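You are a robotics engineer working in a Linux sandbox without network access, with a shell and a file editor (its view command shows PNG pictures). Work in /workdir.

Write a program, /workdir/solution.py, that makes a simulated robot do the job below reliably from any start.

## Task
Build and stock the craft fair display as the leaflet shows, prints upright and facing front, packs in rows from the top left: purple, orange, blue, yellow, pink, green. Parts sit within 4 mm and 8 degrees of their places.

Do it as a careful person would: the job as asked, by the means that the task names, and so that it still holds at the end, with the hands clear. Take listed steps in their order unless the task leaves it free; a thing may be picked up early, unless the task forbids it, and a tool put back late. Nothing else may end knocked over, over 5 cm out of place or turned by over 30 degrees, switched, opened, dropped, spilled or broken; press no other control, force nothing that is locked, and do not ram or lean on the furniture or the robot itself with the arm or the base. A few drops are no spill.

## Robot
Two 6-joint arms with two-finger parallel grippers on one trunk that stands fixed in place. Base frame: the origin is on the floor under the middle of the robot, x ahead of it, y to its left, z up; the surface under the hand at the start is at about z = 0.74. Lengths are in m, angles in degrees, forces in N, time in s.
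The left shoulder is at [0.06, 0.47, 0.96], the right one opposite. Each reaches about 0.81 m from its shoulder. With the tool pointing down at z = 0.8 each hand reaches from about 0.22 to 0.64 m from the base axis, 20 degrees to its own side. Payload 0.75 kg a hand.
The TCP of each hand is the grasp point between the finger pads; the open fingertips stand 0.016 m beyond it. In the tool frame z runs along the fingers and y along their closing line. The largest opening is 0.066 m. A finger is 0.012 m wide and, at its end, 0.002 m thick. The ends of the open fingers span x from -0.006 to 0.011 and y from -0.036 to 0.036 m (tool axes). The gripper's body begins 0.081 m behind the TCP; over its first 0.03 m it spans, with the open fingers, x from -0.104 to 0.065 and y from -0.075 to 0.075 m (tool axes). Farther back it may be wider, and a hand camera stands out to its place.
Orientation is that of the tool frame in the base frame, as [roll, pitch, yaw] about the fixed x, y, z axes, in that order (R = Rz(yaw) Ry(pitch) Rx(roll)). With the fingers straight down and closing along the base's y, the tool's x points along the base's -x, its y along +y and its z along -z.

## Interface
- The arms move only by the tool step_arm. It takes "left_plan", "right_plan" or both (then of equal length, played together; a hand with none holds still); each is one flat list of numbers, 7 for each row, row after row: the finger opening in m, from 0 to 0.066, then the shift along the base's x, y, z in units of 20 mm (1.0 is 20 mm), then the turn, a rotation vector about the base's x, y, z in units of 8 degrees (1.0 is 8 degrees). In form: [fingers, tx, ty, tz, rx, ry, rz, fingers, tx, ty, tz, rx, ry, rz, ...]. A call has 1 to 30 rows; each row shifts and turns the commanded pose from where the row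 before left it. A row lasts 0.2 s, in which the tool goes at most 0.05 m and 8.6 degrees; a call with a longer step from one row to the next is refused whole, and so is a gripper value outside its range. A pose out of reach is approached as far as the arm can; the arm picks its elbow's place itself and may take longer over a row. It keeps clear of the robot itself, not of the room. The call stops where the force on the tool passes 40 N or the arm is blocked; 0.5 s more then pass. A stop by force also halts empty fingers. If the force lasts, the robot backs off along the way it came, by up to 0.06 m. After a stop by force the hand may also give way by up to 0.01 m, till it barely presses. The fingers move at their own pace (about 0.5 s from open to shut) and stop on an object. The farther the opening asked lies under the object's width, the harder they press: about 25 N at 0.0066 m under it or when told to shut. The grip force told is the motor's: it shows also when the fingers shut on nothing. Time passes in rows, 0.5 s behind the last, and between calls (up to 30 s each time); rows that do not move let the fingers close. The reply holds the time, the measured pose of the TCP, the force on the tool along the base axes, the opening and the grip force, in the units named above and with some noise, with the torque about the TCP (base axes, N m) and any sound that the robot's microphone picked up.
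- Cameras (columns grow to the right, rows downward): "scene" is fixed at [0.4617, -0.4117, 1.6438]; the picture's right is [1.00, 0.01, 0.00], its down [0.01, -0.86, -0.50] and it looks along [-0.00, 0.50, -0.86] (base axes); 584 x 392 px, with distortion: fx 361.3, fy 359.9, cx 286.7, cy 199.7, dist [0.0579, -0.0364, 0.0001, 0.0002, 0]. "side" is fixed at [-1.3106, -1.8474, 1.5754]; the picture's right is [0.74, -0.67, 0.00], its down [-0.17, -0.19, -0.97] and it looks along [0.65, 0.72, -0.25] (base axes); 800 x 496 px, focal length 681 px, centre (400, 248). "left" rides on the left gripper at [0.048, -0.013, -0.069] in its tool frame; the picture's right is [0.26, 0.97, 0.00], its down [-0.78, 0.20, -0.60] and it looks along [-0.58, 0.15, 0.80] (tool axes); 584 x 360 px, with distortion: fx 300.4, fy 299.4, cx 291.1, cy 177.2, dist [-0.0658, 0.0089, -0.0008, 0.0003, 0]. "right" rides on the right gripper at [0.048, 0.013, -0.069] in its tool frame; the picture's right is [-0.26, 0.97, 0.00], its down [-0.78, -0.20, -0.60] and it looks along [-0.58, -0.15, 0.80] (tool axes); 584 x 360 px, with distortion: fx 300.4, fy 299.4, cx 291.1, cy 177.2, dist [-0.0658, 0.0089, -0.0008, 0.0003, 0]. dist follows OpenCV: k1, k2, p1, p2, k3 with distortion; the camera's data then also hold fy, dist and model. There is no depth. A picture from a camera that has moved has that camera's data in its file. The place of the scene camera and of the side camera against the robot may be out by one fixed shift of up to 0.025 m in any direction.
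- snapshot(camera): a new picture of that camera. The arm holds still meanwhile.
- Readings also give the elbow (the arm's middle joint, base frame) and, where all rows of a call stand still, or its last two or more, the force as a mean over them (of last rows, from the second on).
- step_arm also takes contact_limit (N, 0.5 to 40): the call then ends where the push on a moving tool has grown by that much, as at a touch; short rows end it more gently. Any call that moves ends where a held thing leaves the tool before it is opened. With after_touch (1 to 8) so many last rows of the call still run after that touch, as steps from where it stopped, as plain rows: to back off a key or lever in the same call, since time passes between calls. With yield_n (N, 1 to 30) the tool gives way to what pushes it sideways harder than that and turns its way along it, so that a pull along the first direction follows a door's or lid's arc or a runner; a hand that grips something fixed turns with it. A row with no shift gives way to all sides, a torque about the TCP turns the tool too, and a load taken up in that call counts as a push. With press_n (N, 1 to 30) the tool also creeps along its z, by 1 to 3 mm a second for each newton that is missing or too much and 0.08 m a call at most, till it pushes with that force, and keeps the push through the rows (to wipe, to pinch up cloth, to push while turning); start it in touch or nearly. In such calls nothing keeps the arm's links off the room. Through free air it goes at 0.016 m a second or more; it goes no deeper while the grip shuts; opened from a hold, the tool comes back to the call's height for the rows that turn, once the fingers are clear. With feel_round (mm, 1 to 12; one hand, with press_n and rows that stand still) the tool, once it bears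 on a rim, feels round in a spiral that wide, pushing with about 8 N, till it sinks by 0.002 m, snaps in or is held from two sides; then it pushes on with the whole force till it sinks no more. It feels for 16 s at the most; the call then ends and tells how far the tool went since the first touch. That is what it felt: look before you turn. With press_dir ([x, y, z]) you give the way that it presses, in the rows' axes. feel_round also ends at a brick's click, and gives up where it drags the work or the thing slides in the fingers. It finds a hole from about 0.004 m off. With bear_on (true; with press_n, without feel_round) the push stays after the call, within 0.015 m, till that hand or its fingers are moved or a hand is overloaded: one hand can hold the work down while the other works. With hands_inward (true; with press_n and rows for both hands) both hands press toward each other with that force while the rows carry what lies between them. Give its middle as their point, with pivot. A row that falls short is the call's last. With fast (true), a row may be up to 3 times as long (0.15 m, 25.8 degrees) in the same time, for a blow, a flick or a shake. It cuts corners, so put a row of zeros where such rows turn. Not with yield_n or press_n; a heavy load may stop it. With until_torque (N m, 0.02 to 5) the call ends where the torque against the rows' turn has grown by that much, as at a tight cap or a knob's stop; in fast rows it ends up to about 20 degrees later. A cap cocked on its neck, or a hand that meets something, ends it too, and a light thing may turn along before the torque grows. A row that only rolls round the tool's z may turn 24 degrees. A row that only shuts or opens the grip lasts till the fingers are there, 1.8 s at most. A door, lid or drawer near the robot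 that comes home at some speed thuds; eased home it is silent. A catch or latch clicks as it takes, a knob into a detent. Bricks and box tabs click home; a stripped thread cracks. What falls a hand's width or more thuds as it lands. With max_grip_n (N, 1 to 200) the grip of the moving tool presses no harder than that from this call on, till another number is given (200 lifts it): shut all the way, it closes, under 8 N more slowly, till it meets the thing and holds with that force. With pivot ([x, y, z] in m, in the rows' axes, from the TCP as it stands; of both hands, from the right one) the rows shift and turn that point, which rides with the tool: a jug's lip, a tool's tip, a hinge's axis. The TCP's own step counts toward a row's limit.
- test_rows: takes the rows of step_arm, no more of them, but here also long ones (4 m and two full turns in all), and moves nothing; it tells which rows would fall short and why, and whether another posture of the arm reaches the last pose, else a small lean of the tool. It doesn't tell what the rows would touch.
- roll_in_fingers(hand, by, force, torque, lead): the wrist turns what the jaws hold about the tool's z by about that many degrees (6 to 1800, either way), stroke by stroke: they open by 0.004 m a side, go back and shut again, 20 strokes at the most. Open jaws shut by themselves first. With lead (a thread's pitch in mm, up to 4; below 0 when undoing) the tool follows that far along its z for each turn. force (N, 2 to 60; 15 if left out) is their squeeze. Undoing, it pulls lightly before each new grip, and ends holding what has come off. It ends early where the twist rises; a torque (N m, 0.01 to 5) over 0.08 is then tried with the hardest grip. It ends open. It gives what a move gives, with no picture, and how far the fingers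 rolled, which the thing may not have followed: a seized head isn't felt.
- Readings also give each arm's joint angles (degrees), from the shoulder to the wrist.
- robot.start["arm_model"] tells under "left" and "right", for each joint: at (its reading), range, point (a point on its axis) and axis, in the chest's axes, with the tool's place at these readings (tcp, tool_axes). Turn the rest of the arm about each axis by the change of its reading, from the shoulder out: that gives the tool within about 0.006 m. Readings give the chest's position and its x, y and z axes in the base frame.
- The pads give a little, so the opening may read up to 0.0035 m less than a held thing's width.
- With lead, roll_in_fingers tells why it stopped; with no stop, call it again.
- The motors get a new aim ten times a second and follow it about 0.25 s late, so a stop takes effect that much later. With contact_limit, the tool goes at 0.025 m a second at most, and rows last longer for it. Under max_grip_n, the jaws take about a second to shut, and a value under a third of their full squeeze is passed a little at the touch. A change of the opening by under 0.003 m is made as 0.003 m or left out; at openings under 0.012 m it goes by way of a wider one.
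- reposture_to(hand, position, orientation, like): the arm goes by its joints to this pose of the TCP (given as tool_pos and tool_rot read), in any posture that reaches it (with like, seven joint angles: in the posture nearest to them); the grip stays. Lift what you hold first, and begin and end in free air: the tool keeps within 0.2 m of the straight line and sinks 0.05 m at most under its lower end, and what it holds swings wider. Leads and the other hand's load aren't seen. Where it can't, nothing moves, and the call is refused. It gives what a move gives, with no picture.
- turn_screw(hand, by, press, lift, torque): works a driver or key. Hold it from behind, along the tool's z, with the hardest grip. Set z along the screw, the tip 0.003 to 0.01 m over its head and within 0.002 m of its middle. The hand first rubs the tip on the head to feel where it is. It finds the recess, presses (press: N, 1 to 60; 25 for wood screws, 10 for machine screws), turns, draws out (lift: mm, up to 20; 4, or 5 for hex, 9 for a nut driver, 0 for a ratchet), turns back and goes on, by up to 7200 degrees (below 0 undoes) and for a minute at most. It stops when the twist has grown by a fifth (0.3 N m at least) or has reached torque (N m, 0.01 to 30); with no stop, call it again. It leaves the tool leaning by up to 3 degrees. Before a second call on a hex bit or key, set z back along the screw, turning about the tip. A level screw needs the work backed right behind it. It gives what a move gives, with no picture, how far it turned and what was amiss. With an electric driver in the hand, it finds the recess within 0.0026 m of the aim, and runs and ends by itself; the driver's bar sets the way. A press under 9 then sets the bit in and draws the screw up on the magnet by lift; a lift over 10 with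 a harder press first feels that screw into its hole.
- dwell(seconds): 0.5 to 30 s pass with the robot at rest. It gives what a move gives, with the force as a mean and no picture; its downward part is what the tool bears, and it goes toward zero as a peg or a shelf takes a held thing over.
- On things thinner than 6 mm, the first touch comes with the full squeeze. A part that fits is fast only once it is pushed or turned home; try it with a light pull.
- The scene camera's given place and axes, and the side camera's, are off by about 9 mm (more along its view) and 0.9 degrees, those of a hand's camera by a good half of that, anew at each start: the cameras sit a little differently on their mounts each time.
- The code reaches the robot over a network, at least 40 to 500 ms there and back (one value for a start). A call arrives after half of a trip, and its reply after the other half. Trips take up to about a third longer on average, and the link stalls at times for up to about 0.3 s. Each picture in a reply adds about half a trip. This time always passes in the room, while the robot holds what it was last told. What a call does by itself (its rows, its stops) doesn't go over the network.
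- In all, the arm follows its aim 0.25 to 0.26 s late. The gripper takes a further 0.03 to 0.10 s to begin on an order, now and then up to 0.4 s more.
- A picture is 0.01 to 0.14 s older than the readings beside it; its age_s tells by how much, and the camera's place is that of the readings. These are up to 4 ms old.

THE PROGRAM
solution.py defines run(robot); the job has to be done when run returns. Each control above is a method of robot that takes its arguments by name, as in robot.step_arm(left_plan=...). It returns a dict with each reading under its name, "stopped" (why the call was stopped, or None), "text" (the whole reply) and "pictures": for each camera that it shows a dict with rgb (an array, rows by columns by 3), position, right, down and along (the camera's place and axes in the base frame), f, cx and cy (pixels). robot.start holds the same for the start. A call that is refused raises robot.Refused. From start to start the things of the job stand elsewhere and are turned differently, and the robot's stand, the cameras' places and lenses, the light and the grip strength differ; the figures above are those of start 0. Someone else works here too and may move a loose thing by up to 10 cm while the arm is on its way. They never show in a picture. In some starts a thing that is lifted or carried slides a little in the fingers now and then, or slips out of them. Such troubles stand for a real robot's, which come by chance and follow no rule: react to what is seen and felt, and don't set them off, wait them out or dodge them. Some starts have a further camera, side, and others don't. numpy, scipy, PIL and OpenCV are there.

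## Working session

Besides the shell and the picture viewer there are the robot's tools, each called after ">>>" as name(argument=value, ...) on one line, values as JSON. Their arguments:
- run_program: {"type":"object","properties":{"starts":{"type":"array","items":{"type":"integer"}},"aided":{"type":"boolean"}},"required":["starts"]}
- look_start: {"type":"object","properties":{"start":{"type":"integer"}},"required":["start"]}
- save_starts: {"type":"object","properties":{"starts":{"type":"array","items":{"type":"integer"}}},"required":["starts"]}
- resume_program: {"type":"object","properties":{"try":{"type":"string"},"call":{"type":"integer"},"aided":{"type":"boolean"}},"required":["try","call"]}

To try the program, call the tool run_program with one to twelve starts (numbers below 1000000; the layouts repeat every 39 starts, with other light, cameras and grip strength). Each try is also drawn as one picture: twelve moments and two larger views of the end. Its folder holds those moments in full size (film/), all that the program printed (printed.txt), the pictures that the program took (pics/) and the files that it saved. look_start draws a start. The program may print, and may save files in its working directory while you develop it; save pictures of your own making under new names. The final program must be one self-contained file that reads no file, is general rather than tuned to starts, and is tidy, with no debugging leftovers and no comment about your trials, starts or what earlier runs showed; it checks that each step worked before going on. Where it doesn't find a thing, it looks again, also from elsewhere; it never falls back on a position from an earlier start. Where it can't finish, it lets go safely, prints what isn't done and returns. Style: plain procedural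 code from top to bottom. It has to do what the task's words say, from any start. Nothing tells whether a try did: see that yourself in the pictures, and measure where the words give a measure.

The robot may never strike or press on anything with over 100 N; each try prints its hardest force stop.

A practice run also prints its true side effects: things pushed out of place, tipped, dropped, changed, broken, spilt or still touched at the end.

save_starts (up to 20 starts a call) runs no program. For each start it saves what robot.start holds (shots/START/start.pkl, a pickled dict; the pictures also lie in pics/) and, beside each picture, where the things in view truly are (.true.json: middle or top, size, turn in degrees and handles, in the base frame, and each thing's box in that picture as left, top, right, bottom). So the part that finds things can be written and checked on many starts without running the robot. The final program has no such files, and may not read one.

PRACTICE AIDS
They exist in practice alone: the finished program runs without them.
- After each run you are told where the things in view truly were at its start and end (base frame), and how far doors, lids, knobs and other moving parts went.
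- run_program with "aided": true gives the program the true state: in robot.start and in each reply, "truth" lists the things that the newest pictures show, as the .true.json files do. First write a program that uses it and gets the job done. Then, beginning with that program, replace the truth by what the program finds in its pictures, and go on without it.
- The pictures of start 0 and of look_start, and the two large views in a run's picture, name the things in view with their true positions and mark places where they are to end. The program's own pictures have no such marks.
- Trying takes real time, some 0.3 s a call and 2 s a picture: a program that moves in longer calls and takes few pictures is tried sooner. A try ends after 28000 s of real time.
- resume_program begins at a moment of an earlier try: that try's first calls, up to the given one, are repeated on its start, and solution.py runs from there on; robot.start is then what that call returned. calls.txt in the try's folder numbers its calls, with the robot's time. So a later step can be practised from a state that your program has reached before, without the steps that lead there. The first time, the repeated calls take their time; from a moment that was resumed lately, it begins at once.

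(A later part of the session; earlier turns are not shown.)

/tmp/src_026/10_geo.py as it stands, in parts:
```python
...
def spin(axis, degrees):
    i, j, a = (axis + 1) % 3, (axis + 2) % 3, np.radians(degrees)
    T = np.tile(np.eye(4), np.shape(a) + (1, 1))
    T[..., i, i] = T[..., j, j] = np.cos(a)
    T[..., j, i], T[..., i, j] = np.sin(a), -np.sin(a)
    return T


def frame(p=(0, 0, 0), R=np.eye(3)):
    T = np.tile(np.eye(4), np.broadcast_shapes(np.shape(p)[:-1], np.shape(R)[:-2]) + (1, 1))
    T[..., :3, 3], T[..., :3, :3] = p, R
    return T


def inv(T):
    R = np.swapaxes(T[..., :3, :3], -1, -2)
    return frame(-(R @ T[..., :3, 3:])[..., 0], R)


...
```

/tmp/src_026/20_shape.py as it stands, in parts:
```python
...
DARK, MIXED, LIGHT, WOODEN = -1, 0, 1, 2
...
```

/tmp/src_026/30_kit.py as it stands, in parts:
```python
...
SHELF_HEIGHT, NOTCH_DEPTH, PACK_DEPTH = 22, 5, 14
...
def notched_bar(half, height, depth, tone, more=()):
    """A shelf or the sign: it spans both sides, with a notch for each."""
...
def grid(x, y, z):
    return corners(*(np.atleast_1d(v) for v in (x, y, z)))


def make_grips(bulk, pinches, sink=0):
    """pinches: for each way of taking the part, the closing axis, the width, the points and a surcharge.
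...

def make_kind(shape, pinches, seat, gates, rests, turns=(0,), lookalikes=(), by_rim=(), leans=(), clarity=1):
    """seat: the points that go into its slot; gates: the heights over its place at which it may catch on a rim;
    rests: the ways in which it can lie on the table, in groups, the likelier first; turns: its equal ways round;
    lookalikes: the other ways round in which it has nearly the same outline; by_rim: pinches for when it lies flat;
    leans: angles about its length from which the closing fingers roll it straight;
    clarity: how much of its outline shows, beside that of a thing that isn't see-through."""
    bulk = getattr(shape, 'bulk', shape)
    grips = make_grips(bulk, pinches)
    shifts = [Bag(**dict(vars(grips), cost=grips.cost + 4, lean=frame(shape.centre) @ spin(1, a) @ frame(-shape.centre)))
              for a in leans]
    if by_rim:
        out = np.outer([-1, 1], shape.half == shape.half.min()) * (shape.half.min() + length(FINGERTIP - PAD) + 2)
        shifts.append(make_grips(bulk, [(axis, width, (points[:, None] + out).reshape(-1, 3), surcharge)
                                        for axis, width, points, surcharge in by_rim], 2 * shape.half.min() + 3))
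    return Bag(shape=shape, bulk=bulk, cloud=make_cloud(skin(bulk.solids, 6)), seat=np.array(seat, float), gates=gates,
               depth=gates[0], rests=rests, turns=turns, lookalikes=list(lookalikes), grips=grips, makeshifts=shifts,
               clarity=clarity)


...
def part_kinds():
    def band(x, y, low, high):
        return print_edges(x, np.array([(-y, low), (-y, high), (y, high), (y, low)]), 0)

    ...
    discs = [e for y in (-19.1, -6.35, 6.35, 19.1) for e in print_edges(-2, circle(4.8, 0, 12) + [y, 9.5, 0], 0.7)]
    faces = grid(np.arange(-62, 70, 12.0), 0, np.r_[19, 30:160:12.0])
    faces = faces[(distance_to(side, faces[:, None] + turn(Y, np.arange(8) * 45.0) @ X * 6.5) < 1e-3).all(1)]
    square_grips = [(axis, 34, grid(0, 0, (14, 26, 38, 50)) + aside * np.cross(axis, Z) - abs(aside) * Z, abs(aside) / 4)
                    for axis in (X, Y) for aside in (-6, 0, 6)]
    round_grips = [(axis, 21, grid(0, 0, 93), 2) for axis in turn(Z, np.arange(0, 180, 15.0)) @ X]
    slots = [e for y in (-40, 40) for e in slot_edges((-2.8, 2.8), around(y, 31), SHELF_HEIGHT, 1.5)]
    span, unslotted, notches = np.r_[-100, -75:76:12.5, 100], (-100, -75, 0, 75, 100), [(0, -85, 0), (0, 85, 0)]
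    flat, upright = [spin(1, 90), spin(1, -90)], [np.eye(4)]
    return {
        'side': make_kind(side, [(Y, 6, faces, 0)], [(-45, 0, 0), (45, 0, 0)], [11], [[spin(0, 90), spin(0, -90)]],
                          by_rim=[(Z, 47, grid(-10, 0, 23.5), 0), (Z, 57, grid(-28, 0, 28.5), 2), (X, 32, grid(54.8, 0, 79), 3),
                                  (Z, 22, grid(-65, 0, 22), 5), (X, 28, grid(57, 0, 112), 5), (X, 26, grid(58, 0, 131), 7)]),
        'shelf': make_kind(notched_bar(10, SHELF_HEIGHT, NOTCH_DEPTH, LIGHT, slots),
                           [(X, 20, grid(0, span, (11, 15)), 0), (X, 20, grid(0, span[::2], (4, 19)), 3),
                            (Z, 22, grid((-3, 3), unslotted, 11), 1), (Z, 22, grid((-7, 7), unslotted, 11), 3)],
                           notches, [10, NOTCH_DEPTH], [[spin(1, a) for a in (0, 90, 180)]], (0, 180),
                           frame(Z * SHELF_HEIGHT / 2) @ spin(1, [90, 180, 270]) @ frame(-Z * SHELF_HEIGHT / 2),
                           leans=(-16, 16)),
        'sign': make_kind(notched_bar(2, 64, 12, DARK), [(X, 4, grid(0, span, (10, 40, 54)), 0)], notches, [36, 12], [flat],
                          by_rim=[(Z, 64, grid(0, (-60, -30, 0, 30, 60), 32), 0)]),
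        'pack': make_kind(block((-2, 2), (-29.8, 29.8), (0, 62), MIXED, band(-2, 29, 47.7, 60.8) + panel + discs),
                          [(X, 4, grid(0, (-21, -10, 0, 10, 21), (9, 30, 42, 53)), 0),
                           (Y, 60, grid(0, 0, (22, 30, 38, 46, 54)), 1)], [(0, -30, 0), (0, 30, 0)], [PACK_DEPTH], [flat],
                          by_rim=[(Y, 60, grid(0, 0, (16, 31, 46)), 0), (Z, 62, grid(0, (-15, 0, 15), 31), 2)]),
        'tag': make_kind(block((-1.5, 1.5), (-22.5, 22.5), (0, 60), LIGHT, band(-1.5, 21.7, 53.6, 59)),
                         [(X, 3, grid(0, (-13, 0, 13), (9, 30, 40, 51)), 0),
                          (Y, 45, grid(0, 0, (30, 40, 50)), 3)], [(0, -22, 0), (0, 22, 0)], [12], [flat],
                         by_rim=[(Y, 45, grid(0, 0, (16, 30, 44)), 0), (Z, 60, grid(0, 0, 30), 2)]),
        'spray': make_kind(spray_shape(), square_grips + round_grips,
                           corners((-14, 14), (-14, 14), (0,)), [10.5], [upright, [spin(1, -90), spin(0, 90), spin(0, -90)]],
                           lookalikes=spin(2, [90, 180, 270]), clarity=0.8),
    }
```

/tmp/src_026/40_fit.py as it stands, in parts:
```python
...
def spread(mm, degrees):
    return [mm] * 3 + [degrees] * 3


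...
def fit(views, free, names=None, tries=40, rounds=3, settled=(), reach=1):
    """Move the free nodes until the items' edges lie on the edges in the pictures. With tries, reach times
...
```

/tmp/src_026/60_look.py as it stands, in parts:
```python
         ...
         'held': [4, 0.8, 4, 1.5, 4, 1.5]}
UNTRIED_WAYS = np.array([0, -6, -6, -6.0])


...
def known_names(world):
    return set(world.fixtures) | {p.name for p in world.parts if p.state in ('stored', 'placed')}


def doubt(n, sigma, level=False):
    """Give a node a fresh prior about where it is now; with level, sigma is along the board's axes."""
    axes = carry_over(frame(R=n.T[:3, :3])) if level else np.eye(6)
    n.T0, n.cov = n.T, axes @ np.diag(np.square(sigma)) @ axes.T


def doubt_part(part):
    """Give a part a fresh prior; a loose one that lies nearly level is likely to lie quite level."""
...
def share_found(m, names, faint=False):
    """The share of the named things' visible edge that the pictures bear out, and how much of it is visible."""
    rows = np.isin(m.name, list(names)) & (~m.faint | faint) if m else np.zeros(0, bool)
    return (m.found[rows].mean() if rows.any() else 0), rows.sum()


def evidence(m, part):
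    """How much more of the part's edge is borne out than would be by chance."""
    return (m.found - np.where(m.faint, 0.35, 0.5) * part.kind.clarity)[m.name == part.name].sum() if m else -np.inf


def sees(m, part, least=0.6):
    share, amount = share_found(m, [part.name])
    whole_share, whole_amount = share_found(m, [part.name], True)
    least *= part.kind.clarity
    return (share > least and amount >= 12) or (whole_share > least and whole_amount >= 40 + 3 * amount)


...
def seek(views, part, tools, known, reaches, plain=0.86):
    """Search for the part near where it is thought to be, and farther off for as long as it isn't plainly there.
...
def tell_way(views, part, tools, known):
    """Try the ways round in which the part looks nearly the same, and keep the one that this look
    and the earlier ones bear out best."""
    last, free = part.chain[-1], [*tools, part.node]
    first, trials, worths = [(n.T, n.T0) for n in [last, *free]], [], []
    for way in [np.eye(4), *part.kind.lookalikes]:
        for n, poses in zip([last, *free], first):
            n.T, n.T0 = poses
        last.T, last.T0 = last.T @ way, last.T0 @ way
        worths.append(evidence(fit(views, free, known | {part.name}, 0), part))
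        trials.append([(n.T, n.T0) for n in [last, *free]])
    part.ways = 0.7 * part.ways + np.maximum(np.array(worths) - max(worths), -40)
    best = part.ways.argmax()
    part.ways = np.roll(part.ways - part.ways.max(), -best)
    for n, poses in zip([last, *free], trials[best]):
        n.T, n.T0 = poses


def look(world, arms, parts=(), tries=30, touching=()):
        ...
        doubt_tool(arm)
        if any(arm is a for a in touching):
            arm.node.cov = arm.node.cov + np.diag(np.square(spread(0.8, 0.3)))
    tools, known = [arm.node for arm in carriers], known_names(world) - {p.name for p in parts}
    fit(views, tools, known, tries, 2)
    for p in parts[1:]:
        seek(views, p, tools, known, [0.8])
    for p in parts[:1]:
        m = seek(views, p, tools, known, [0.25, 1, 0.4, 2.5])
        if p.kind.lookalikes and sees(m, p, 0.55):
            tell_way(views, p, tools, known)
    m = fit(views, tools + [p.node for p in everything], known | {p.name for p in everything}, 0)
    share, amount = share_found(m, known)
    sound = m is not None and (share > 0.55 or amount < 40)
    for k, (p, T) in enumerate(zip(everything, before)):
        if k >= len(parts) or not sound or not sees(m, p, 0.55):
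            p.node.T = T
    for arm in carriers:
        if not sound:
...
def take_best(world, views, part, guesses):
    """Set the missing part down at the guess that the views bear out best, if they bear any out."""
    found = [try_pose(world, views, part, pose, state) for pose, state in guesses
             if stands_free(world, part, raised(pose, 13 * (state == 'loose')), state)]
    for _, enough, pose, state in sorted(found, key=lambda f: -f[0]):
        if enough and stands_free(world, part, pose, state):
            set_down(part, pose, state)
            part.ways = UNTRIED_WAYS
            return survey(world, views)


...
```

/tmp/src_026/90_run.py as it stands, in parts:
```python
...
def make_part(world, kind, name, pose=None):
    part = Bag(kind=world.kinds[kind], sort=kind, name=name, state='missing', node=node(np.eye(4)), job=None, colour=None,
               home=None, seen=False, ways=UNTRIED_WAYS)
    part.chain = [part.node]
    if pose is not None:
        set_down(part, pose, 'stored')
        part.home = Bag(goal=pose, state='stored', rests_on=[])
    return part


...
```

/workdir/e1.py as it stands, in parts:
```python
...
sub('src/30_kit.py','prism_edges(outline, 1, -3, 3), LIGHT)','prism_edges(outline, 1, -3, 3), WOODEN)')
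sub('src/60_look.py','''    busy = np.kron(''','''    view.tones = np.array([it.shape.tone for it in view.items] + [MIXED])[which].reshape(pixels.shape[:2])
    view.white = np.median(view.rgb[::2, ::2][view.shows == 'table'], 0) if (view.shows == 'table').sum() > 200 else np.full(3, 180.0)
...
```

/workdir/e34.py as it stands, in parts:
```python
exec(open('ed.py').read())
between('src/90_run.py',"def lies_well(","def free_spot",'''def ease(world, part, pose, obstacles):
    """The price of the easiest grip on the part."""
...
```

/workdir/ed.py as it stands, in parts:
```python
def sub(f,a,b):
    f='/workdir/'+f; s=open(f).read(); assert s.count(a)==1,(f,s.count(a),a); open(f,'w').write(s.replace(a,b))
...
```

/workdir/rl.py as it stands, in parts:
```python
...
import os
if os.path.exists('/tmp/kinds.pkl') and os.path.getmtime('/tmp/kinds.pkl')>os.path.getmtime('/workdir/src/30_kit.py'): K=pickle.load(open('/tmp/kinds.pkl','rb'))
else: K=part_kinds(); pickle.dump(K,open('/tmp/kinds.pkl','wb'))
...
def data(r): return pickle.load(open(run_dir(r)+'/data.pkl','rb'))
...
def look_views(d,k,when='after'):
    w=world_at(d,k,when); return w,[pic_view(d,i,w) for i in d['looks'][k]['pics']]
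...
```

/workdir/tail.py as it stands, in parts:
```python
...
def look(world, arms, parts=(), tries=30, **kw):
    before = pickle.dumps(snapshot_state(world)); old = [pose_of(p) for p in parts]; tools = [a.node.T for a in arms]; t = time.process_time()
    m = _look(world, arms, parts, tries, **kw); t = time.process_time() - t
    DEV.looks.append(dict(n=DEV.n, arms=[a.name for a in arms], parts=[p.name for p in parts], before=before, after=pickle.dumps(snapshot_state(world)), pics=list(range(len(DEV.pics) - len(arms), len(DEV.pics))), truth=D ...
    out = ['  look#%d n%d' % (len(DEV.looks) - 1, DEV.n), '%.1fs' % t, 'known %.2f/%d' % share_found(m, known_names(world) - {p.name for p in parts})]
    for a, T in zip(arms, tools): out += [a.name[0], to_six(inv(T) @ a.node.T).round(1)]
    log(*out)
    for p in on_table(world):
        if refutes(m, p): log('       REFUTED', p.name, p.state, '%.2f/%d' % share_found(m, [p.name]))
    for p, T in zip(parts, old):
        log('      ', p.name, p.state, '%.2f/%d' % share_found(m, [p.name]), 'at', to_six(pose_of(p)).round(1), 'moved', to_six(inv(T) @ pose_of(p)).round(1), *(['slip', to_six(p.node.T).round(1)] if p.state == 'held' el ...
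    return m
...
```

View /workdir/v/m.png

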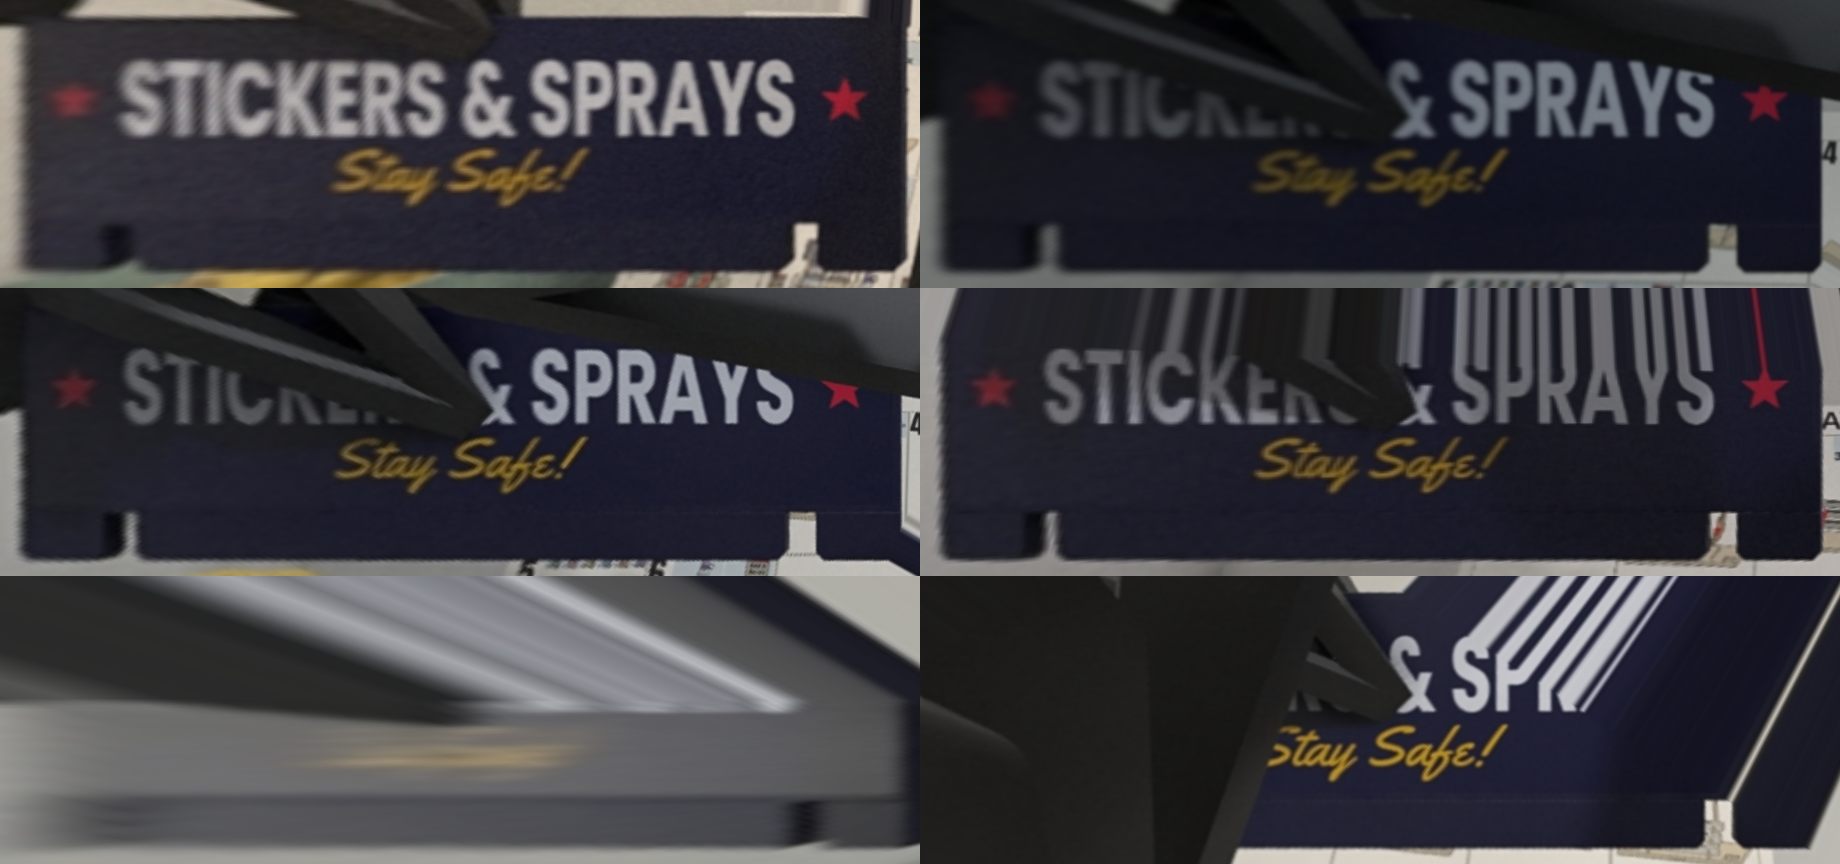

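```bash
cd /workdir && rm -rf /tmp/src_027 && cp -r src /tmp/src_027 && cat > e36.py <<'E'
exec(open('ed.py').read())
f='src/30_kit.py'
sub(f,"turns=(0,), lookalikes=(), by_rim=()","turns=(0,), lookalikes=np.eye(4)[None], by_rim=()")
sub(f,"lookalikes: the other ways round in which it has nearly the same outline;","lookalikes: the turns about its middle that leave its outline nearly the same;")
sub(f,"""depth=gates[0], rests=rests, turns=turns, lookalikes=list(lookalikes), grips=grips, makeshifts=shifts,
               clarity=clarity)""","""depth=gates[0], rests=rests, turns=turns, lookalikes=about_middle(lookalikes), grips=grips,
               makeshifts=shifts, clarity=clarity)""")
sub(f,"""    bulk = getattr(shape, 'bulk', shape)
    grips = make_grips(bulk, pinches)
    shifts = [Bag(**dict(vars(grips), cost=grips.cost + 4, lean=frame(shape.centre) @ spin(1, a) @ frame(-shape.centre)))
              for a in leans]
""","""    def about_middle(T):
        return frame(shape.centre) @ T @ frame(-shape.centre)

    bulk = getattr(shape, 'bulk', shape)
    grips = make_grips(bulk, pinches)
    shifts = [Bag(**dict(vars(grips), cost=grips.cost + 4, lean=about_middle(spin(1, a)))) for a in leans]
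""")
sub(f,"""    flat, upright = [spin(1, 90), spin(1, -90)], [np.eye(4)]
""","""    flat, upright, quarters = [spin(1, 90), spin(1, -90)], [np.eye(4)], [0, 90, 180, 270]
    card_ways = np.vstack([spin(0, quarters), spin(2, 180) @ spin(0, quarters)])
""")
sub(f,"""(0, 180),
                           frame(Z * SHELF_HEIGHT / 2) @ spin(1, [90, 180, 270]) @ frame(-Z * SHELF_HEIGHT / 2),
                           leans=(-16, 16)),""","""(0, 180),
                           lookalikes=spin(1, quarters), leans=(-16, 16)),""")
sub(f,"""make_kind(notched_bar(2, 64, 12, DARK), [(X, 4, grid(0, span, (10, 40, 54)), 0)], notches, [36, 12], [flat],
                          by_rim=""","""make_kind(notched_bar(2, 64, 12, DARK, band(-2, -84, 34.2, 52.5)), [(X, 4, grid(0, span, (10, 40, 54)), 0)],
                          notches, [36, 12], [flat], lookalikes=card_ways[::4],
                          by_rim=""")
sub(f,"""                          by_rim=[(Y, 60, grid(0, 0, (16, 31, 46)), 0), (Z, 62, grid(0, (-15, 0, 15), 31), 2)]),""",
"""                          lookalikes=card_ways, by_rim=[(Y, 60, grid(0, 0, (16, 31, 46)), 0), (Z, 62, grid(0, (-15, 0, 15), 31), 2)]),""")
sub(f,"""                         by_rim=[(Y, 45, grid(0, 0, (16, 30, 44)), 0), (Z, 60, grid(0, 0, 30), 2)]),""",
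"""                         lookalikes=card_ways[::2], by_rim=[(Y, 45, grid(0, 0, (16, 30, 44)), 0), (Z, 60, grid(0, 0, 30), 2)]),""")
sub(f,"lookalikes=spin(2, [90, 180, 270])","lookalikes=spin(2, quarters)")
f='src/60_look.py'
sub(f,"UNTRIED_WAYS = np.array([0, -6, -6, -6.0])\n","")
sub(f,"""    first, trials, worths = [(n.T, n.T0) for n in [last, *free]], [], []
    for way in [np.eye(4), *part.kind.lookalikes]:
""","""    first, trials, worths, seen = [(n.T, n.T0) for n in [last, *free]], [], [], False
    for way in inv(part.kind.lookalikes[part.ways.argmax()]) @ part.kind.lookalikes:
""")
sub(f,"""        worths.append(evidence(fit(views, free, known | {part.name}, 0), part))
        trials.append([(n.T, n.T0) for n in [last, *free]])
    part.ways = 0.7 * part.ways + np.maximum(np.array(worths) - max(worths), -40)
    best = part.ways.argmax()
    part.ways = np.roll(part.ways - part.ways.max(), -best)
    for n, poses in zip([last, *free], trials[best]):
""","""        m = fit(views, free, known | {part.name}, 0)
        seen |= sees(m, part, 0.55)
        worths.append(evidence(m, part))
        trials.append([(n.T, n.T0) for n in [last, *free]])
    if seen:
        part.ways = 0.7 * part.ways + np.maximum(np.array(worths) - max(worths), -40)
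    for n, poses in zip([last, *free], trials[part.ways.argmax()]):
""")
sub(f,"""        m = seek(views, p, tools, known, [0.25, 1, 0.4, 2.5])
        if p.kind.lookalikes and sees(m, p, 0.55):
""","""        seek(views, p, tools, known, [0.25, 1, 0.4, 2.5])
        if len(p.ways) > 1:
""")
sub(f,"part.ways = UNTRIED_WAYS","part.ways = -6.0 * (np.arange(len(part.kind.lookalikes)) > 0)")
sub('src/90_run.py',"ways=UNTRIED_WAYS","ways=np.zeros(1)")
sub('tail.py',"if p.kind.lookalikes and p is parts[0]","if len(p.ways) > 1 and p is parts[0]")
E
python e36.py && python build.py dev && cat > g4.py <<'E'
exec(open('rl.py').read().split("if __name__")[0])
for run in sys.argv[2:]:
    d=data(run)
    for k,l in enumerate(d['looks']):
        if l['parts'] and l['parts'][0].split()[0] in sys.argv[1].split(','):
            w,vs=look_views(d,k); p=next(p for p in w.parts if p.name==l['parts'][0])
            tools=[a.node for a in w.arms if a.name in l['arms'] or a.part is p]
            for a in w.arms: doubt(a.node,spread(1,.3))
            doubt_part(p); known=known_names(w)-{p.name}
            m=fit(vs,tools+[p.node],known|{p.name},0); a,b=share_found(m,[p.name]),share_found(m,[p.name],True)
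            p.ways=np.zeros(len(p.kind.lookalikes)); t=time.process_time(); tell_way(vs,p,tools,known)
            print(run[-3:],k,p.name,p.state,'%.2f/%d %.2f/%d'%(*a,*b),p.ways.round(),'%.1fs'%(time.process_time()-t),'WRONG'*int(p.ways.argmax()>0))
E
(OMP_NUM_THREADS=1 python g4.py sign,tag 026_start100 026_start101 026_start102 026_start105 026_start107 027_start68 027_start69 > /tmp/o1 2>&1 &  OMP_NUM_THREADS=1 python g4.py pack 026_start100 026_start105 027_start69 > /tmp/o2 2>&1; wait); cat /tmp/o1 /tmp/o2
```

```text
2562 lines
100 29 sign stored 0.97/79 0.98/157 [-1.  0.] 0.1s WRONG
100 30 sign held 0.96/216 0.87/447 [  0. -22.] 0.3s 
100 31 sign held 0.89/185 0.77/416 [  0. -26.] 0.3s 
100 32 sign placed 0.93/288 0.78/556 [  0. -21.] 0.3s 
100 64 tag stored 0.95/39 0.96/69 [-3. -3.  0. -4.] 0.2s WRONG
100 65 tag held 0.94/135 0.84/202 [  0. -21.  -6.  -6.] 0.7s 
100 66 tag held 0.98/85 0.92/138 [ 0. -5. -5. -6.] 0.5s 
100 67 tag placed 0.96/104 0.96/166 [  0. -12. -13. -14.] 0.6s 
101 36 sign stored 0.71/7 0.98/161 [-1.  0.] 0.1s WRONG
101 37 sign held 0.91/184 0.80/393 [  0. -13.] 0.3s 
101 38 sign held 0.94/172 0.76/380 [  0. -18.] 0.4s 
101 39 sign placed 0.87/239 0.76/496 [  0. -30.] 0.3s 
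101 71 tag stored 0.94/48 0.94/84 [-1. -2.  0. -2.] 0.5s WRONG
101 72 tag held 0.92/123 0.84/186 [ -0. -14.  -2.   0.] 0.8s WRONG
101 73 tag held 0.94/64 0.89/114 [ 0. -4. -4. -4.] 0.8s 
101 74 tag placed 0.93/99 0.90/153 [  0. -11. -13. -11.] 0.8s 
102 30 sign stored 0.89/9 0.98/164 [0. 0.] 0.1s 
102 31 sign held 0.93/151 0.80/319 [ 0. -9.] 0.3s 
102 32 sign held 0.93/153 0.74/336 [  0. -14.] 0.3s 
102 33 sign placed 0.97/237 0.79/500 [  0. -23.] 0.3s 
102 65 tag stored 0.93/43 0.92/77 [-1. -2.  0. -1.] 0.2s WRONG
102 66 tag held 0.98/109 0.99/150 [  0. -14.  -4.  -4.] 0.6s 
102 67 tag held 0.87/95 0.89/140 [ 0. -9. -7. -8.] 0.5s 
102 68 tag placed 0.83/116 0.86/178 [ 0. -6. -2. -5.] 0.6s 
105 30 sign stored 0.99/83 0.99/165 [-1.  0.] 0.1s WRONG
105 31 sign held 0.86/98 0.91/196 [-1.  0.] 0.3s WRONG
105 32 sign held 0.92/105 0.94/218 [-5.  0.] 0.4s WRONG
105 33 sign placed 0.82/211 0.88/331 [-1.  0.] 0.4s WRONG
105 65 tag stored 0.95/40 0.94/72 [ 0. -2. -3. -1.] 0.2s 
105 66 tag held 0.94/123 0.83/178 [  0. -23.  -9. -11.] 0.6s 
105 67 tag held 0.96/82 0.93/124 [ 0. -3. -5. -5.] 0.5s 
105 68 tag placed 0.95/110 0.95/171 [  0. -11. -10. -11.] 0.6s 
107 29 sign stored 0.92/13 0.98/171 [-2.  0.] 0.1s WRONG
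107 30 sign held 0.93/124 0.80/227 [-5.  0.] 0.3s WRONG
107 31 sign held 0.98/190 0.76/390 [  0. -20.] 0.4s 
107 32 sign placed 0.99/284 0.80/548 [  0. -16.] 0.4s 
107 65 tag stored 0.91/43 0.94/77 [ 0. -2. -0. -0.] 0.2s 
107 66 tag held 0.82/130 0.73/173 [  0. -22.  -2.  -6.] 0.6s 
107 67 tag held 0.94/88 0.92/131 [  0. -11.  -8.  -8.] 0.5s 
107 68 tag placed 0.94/123 0.95/187 [  0. -16. -16. -16.] 0.5s 
t68 29 sign stored 0.95/85 0.98/164 [-2.  0.] 0.1s WRONG
t68 43 sign loose 0.00/1 0.99/118 [ 0. -1.] 0.1s 
t68 44 sign held 1.00/145 0.98/353 [-2.  0.] 0.2s WRONG
t68 45 sign held 0.99/73 0.97/250 [-1.  0.] 0.2s WRONG
t68 46 sign held 0.87/84 0.93/267 [-4.  0.] 0.3s WRONG
t68 47 sign held 0.93/96 0.95/239 [-2.  0.] 0.3s WRONG
t68 48 sign placed 0.89/196 0.91/340 [-1.  0.] 0.3s WRONG
t69 29 sign stored 0.98/83 0.96/163 [-5.  0.] 0.1s WRONG
t69 42 sign loose 0.00/0 0.92/84 [-0.  0.] 0.2s WRONG
t69 43 sign held 0.94/93 0.91/192 [ 0. -2.] 0.4s 
t69 44 sign held 1.00/118 0.54/367 [-40.   0.] 0.3s WRONG
t69 45 sign held 0.94/187 0.61/454 [-40.   0.] 0.3s WRONG
t69 46 sign placed 0.93/241 0.66/523 [-40.   0.] 0.3s WRONG
t69 94 tag stored 0.98/51 0.98/88 [-2.  0. -1. -2.] 0.5s WRONG
t69 95 tag held 0.92/148 0.89/221 [  0. -21.  -9.  -6.] 0.8s 
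t69 96 tag held 0.86/81 0.86/139 [-1.  0. -3. -6.] 0.7s WRONG
100 33 pack 1 stored 0.92/48 0.89/89 [-4. -8. -2. -4. -2.  0. -3. -4.] 0.7s WRONG
100 34 pack 1 held 0.95/347 0.94/394 [  0. -40. -40. -40. -40. -40. -40. -40.] 1.8s 
100 35 pack 1 held 0.97/494 0.89/558 [  0. -40. -40. -40. -40. -40. -40. -40.] 1.8s 
100 36 pack 1 held 0.98/330 0.93/389 [  0. -40. -40. -40. -40. -40. -40. -40.] 1.6s 
100 37 pack 1 placed 0.98/365 0.85/430 [  0. -40. -40. -40. -40. -40. -40. -40.] 1.9s 
100 38 pack 4 stored 1.00/220 0.87/256 [  0. -40. -40. -40. -40. -40. -40. -40.] 0.8s 
100 39 pack 4 held 0.99/392 0.96/444 [  0. -40. -40. -40. -40. -40. -40. -40.] 2.0s 
100 40 pack 4 held 0.99/269 0.86/316 [  0. -40. -40. -40. -40. -40. -40. -40.] 1.9s 
100 41 pack 4 placed 0.97/277 0.89/330 [  0. -40. -40. -40. -40. -40. -40. -40.] 2.0s 
100 42 pack 6 stored 0.96/48 0.98/84 [-1. -3.  0. -2. -2. -4. -4. -5.] 0.4s WRONG
100 43 pack 6 held 0.97/130 0.97/189 [-3. -6.  0. -6. -6. -7. -5. -4.] 1.5s WRONG
100 44 pack 6 held 0.97/281 0.94/323 [  0. -40. -40. -40. -40. -40. -40. -40.] 1.8s 
100 45 pack 6 held 0.97/221 0.86/286 [  0. -40. -39. -40. -27. -36. -22. -40.] 1.7s 
100 46 pack 6 placed 0.96/217 0.87/277 [  0. -40. -40. -40. -37. -40. -34. -40.] 1.6s 
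100 47 pack 3 stored 0.85/47 0.88/78 [ 0. -2. -1. -2. -1. -2. -1. -3.] 0.6s 
100 48 pack 3 held 0.99/272 0.99/328 [  0. -40. -40. -40. -40. -40. -40. -40.] 2.0s 
100 49 pack 3 held 0.97/232 0.90/314 [  0. -40. -40. -40. -40. -40. -40. -40.] 1.9s 
100 50 pack 3 placed 0.98/235 0.88/312 [  0. -40. -40. -40. -40. -40. -38. -40.] 1.9s 
100 51 pack 5 stored 0.93/44 0.91/79 [ 0. -2. -3. -4. -3. -4. -4. -4.] 0.5s 
100 52 pack 5 held 0.99/111 0.99/174 [-8. -2. -8.  0. -7. -2. -4. -6.] 1.7s WRONG
100 53 pack 5 held 0.96/308 0.94/369 [  0. -40. -40. -40. -40. -40. -40. -40.] 1.8s 
100 54 pack 5 held 0.97/201 0.89/261 [  0. -40. -28. -40. -34. -40. -39. -40.] 1.6s 
100 55 pack 5 placed 0.94/200 0.84/257 [  0. -40. -40. -40. -40. -40. -40. -40.] 1.6s 
100 56 pack 2 stored 0.91/54 0.94/94 [-3. -2. -3. -3.  0. -3. -0. -1.] 0.4s WRONG
100 57 pack 2 held 0.99/334 0.93/423 [  0. -40. -40. -40. -40. -40. -40. -40.] 1.9s 
100 58 pack 2 held 0.98/217 0.91/293 [  0. -40. -31. -40. -37. -40. -35. -40.] 1.8s 
100 59 pack 2 placed 0.99/222 0.91/303 [  0. -40. -40. -40. -40. -40. -40. -40.] 1.7s 
105 34 pack 1 stored 0.94/51 0.95/87 [-2. -7. -2. -4. -2. -3.  0. -9.] 0.5s WRONG
105 35 pack 1 held 0.92/341 0.87/390 [  0. -40. -40. -40. -40. -40. -40. -40.] 1.9s 
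105 36 pack 1 held 0.97/462 0.92/528 [  0. -40. -40. -40. -40. -40. -40. -40.] 1.8s 
105 37 pack 1 held 0.97/316 0.94/379 [  0. -40. -40. -40. -40. -40. -40. -40.] 1.5s 
105 38 pack 1 placed 0.96/313 0.96/379 [  0. -40. -40. -40. -40. -40. -40. -40.] 1.7s 
105 39 pack 4 stored 0.99/157 0.86/182 [  0. -40. -31. -40. -28. -33. -27. -37.] 0.8s 
105 40 pack 4 held 0.97/359 0.95/414 [  0. -40. -40. -40. -40. -40. -40. -40.] 2.0s 
105 41 pack 4 held 0.96/284 0.86/339 [  0. -40. -40. -40. -40. -40. -40. -40.] 1.8s 
105 42 pack 4 placed 0.95/252 0.91/312 [  0. -40. -40. -40. -40. -40. -40. -40.] 1.9s 
105 43 pack 6 stored 0.95/40 0.97/72 [-2. -5.  0. -1. -1. -4. -2. -4.] 0.4s WRONG
105 44 pack 6 held 0.93/136 0.95/204 [-3. -5. -2. -6.  0. -5. -4. -5.] 1.5s WRONG
105 45 pack 6 held 0.94/289 0.95/327 [  0. -40. -40. -40. -40. -40. -40. -40.] 1.8s 
105 46 pack 6 held 0.95/217 0.95/276 [  0. -40. -40. -40. -40. -40. -40. -40.] 1.7s 
105 47 pack 6 placed 0.95/227 0.93/291 [  0. -40. -40. -40. -40. -40. -40. -40.] 1.7s 
105 48 pack 3 stored 0.88/52 0.91/90 [-1. -2. -1. -2.  0. -4. -1. -3.] 0.6s WRONG
105 49 pack 3 held 0.97/343 0.89/436 [  0. -40. -40. -40. -40. -40. -40. -40.] 1.7s 
105 50 pack 3 held 0.99/226 0.92/307 [  0. -40. -38. -40. -35. -40. -34. -40.] 1.7s 
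105 51 pack 3 placed 0.98/223 0.94/304 [  0. -40. -40. -40. -40. -40. -40. -40.] 1.8s 
105 52 pack 5 stored 0.93/41 0.64/75 [-2. -0. -1. -0. -1.  0. -2. -3.] 0.5s WRONG
105 53 pack 5 held 0.99/133 0.99/204 [ 0. -1. -2. -1. -1. -2. -3. -3.] 1.6s 
105 54 pack 5 held 0.95/282 0.96/335 [  0. -40. -40. -40. -40. -40. -40. -40.] 1.8s 
105 55 pack 5 held 0.95/201 0.85/253 [  0. -40. -22. -40. -29. -40. -29. -40.] 1.7s 
105 56 pack 5 placed 0.96/206 0.85/266 [  0. -40. -40. -40. -40. -40. -40. -40.] 1.7s 
105 57 pack 2 stored 1.00/37 0.97/77 [ 0. -3. -1. -3. -2. -5. -2. -3.] 0.4s 
105 58 pack 2 held 0.95/305 0.91/387 [  0. -40. -40. -40. -40. -40. -40. -40.] 1.9s 
105 59 pack 2 held 0.96/222 0.87/301 [  0. -40. -37. -40. -32. -40. -33. -40.] 1.8s 
105 60 pack 2 placed 0.94/224 0.85/304 [  0. -40. -40. -40. -38. -40. -39. -40.] 1.8s 
t69 47 pack 1 stored 0.94/48 0.92/88 [-2. -4.  0. -5. -0. -7. -0. -6.] 0.7s WRONG
t69 48 pack 1 held 0.96/324 0.93/365 [  0. -40. -40. -40. -40. -40. -40. -40.] 1.8s 
t69 49 pack 1 held 0.97/485 0.87/551 [  0. -40. -40. -40. -40. -40. -40. -40.] 1.7s 
t69 50 pack 1 held 0.98/335 0.94/394 [  0. -40. -40. -40. -40. -40. -40. -40.] 1.6s 
t69 51 pack 1 placed 0.99/339 0.85/402 [  0. -40. -40. -40. -40. -40. -40. -40.] 1.8s 
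t69 52 pack 4 stored 1.00/170 0.91/187 [  0. -40. -40. -40. -40. -40. -40. -40.] 0.7s 
t69 53 pack 4 held 0.99/394 0.90/447 [  0. -40. -40. -40. -40. -40. -40. -40.] 2.0s 
t69 54 pack 4 held 0.99/325 0.89/382 [  0. -40. -40. -40. -40. -40. -40. -40.] 1.7s 
t69 55 pack 4 placed 0.98/288 0.87/349 [  0. -40. -40. -40. -40. -40. -40. -40.] 1.8s 
t69 56 pack 6 stored 1.00/31 1.00/56 [ 0. -1. -2. -2. -0. -1. -0. -1.] 0.4s 
t69 57 pack 6 held 0.94/108 0.96/157 [-3. -5. -1. -1. -4. -4.  0. -1.] 1.3s WRONG
t69 58 pack 6 held 0.99/378 0.95/473 [  0. -40. -40. -40. -40. -40. -40. -40.] 1.6s 
t69 59 pack 6 held 0.99/223 0.91/308 [  0. -40. -32. -40. -36. -40. -37. -40.] 1.5s 
t69 60 pack 6 placed 1.00/229 0.87/318 [  0. -40. -32. -40. -35. -40. -31. -40.] 1.7s 
t69 61 pack 3 stored 0.95/208 0.96/245 [  0. -40. -40. -40. -40. -40. -40. -40.] 0.5s 
t69 76 pack 3 loose 1.00/104 1.00/137 [ -1. -40.   0. -40. -40. -40. -40. -40.] 0.6s WRONG
t69 77 pack 3 held 0.65/462 0.63/538 [-40. -40.   0. -40. -40. -40. -40. -40.] 1.1s WRONG
t69 78 pack 3 held 0.62/418 0.66/476 [-40. -40.   0. -40. -40. -40. -40. -40.] 1.8s WRONG
t69 79 pack 3 held 0.74/304 0.77/358 [-40. -40.   0. -40. -40. -40. -40. -40.] 1.6s WRONG
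t69 80 pack 3 placed 0.72/281 0.65/339 [-40. -40.   0. -40. -40. -40. -40. -40.] 1.6s WRONG
t69 81 pack 5 stored 0.96/27 0.75/55 [-0. -3. -1. -2.  0. -0. -2. -4.] 0.4s WRONG
t69 82 pack 5 held 0.97/107 0.97/165 [-1. -2. -2. -3. -3. -4.  0. -2.] 1.4s WRONG
t69 83 pack 5 held 0.99/352 0.98/390 [  0. -40. -40. -40. -40. -40. -40. -40.] 1.8s 
t69 84 pack 5 held 0.98/261 0.96/326 [  0. -40. -40. -40. -40. -40. -40. -40.] 1.7s 
t69 85 pack 5 placed 0.98/268 0.98/336 [  0. -40. -40. -40. -40. -40. -40. -40.] 1.7s 
t69 86 pack 2 stored 0.92/53 0.96/93 [-1. -2. -2. -1. -1.  0. -2. -1.] 0.4s WRONG
t69 87 pack 2 held 0.99/299 0.94/372 [  0. -40. -40. -40. -40. -40. -40. -40.] 1.8s 
t69 88 pack 2 held 0.96/202 0.89/269 [  0. -40. -28. -40. -31. -40. -29. -40.] 1.7s 
t69 89 pack 2 placed 0.96/208 0.86/284 [  0. -40. -40. -40. -35. -40. -39. -35.] 1.7s 
```

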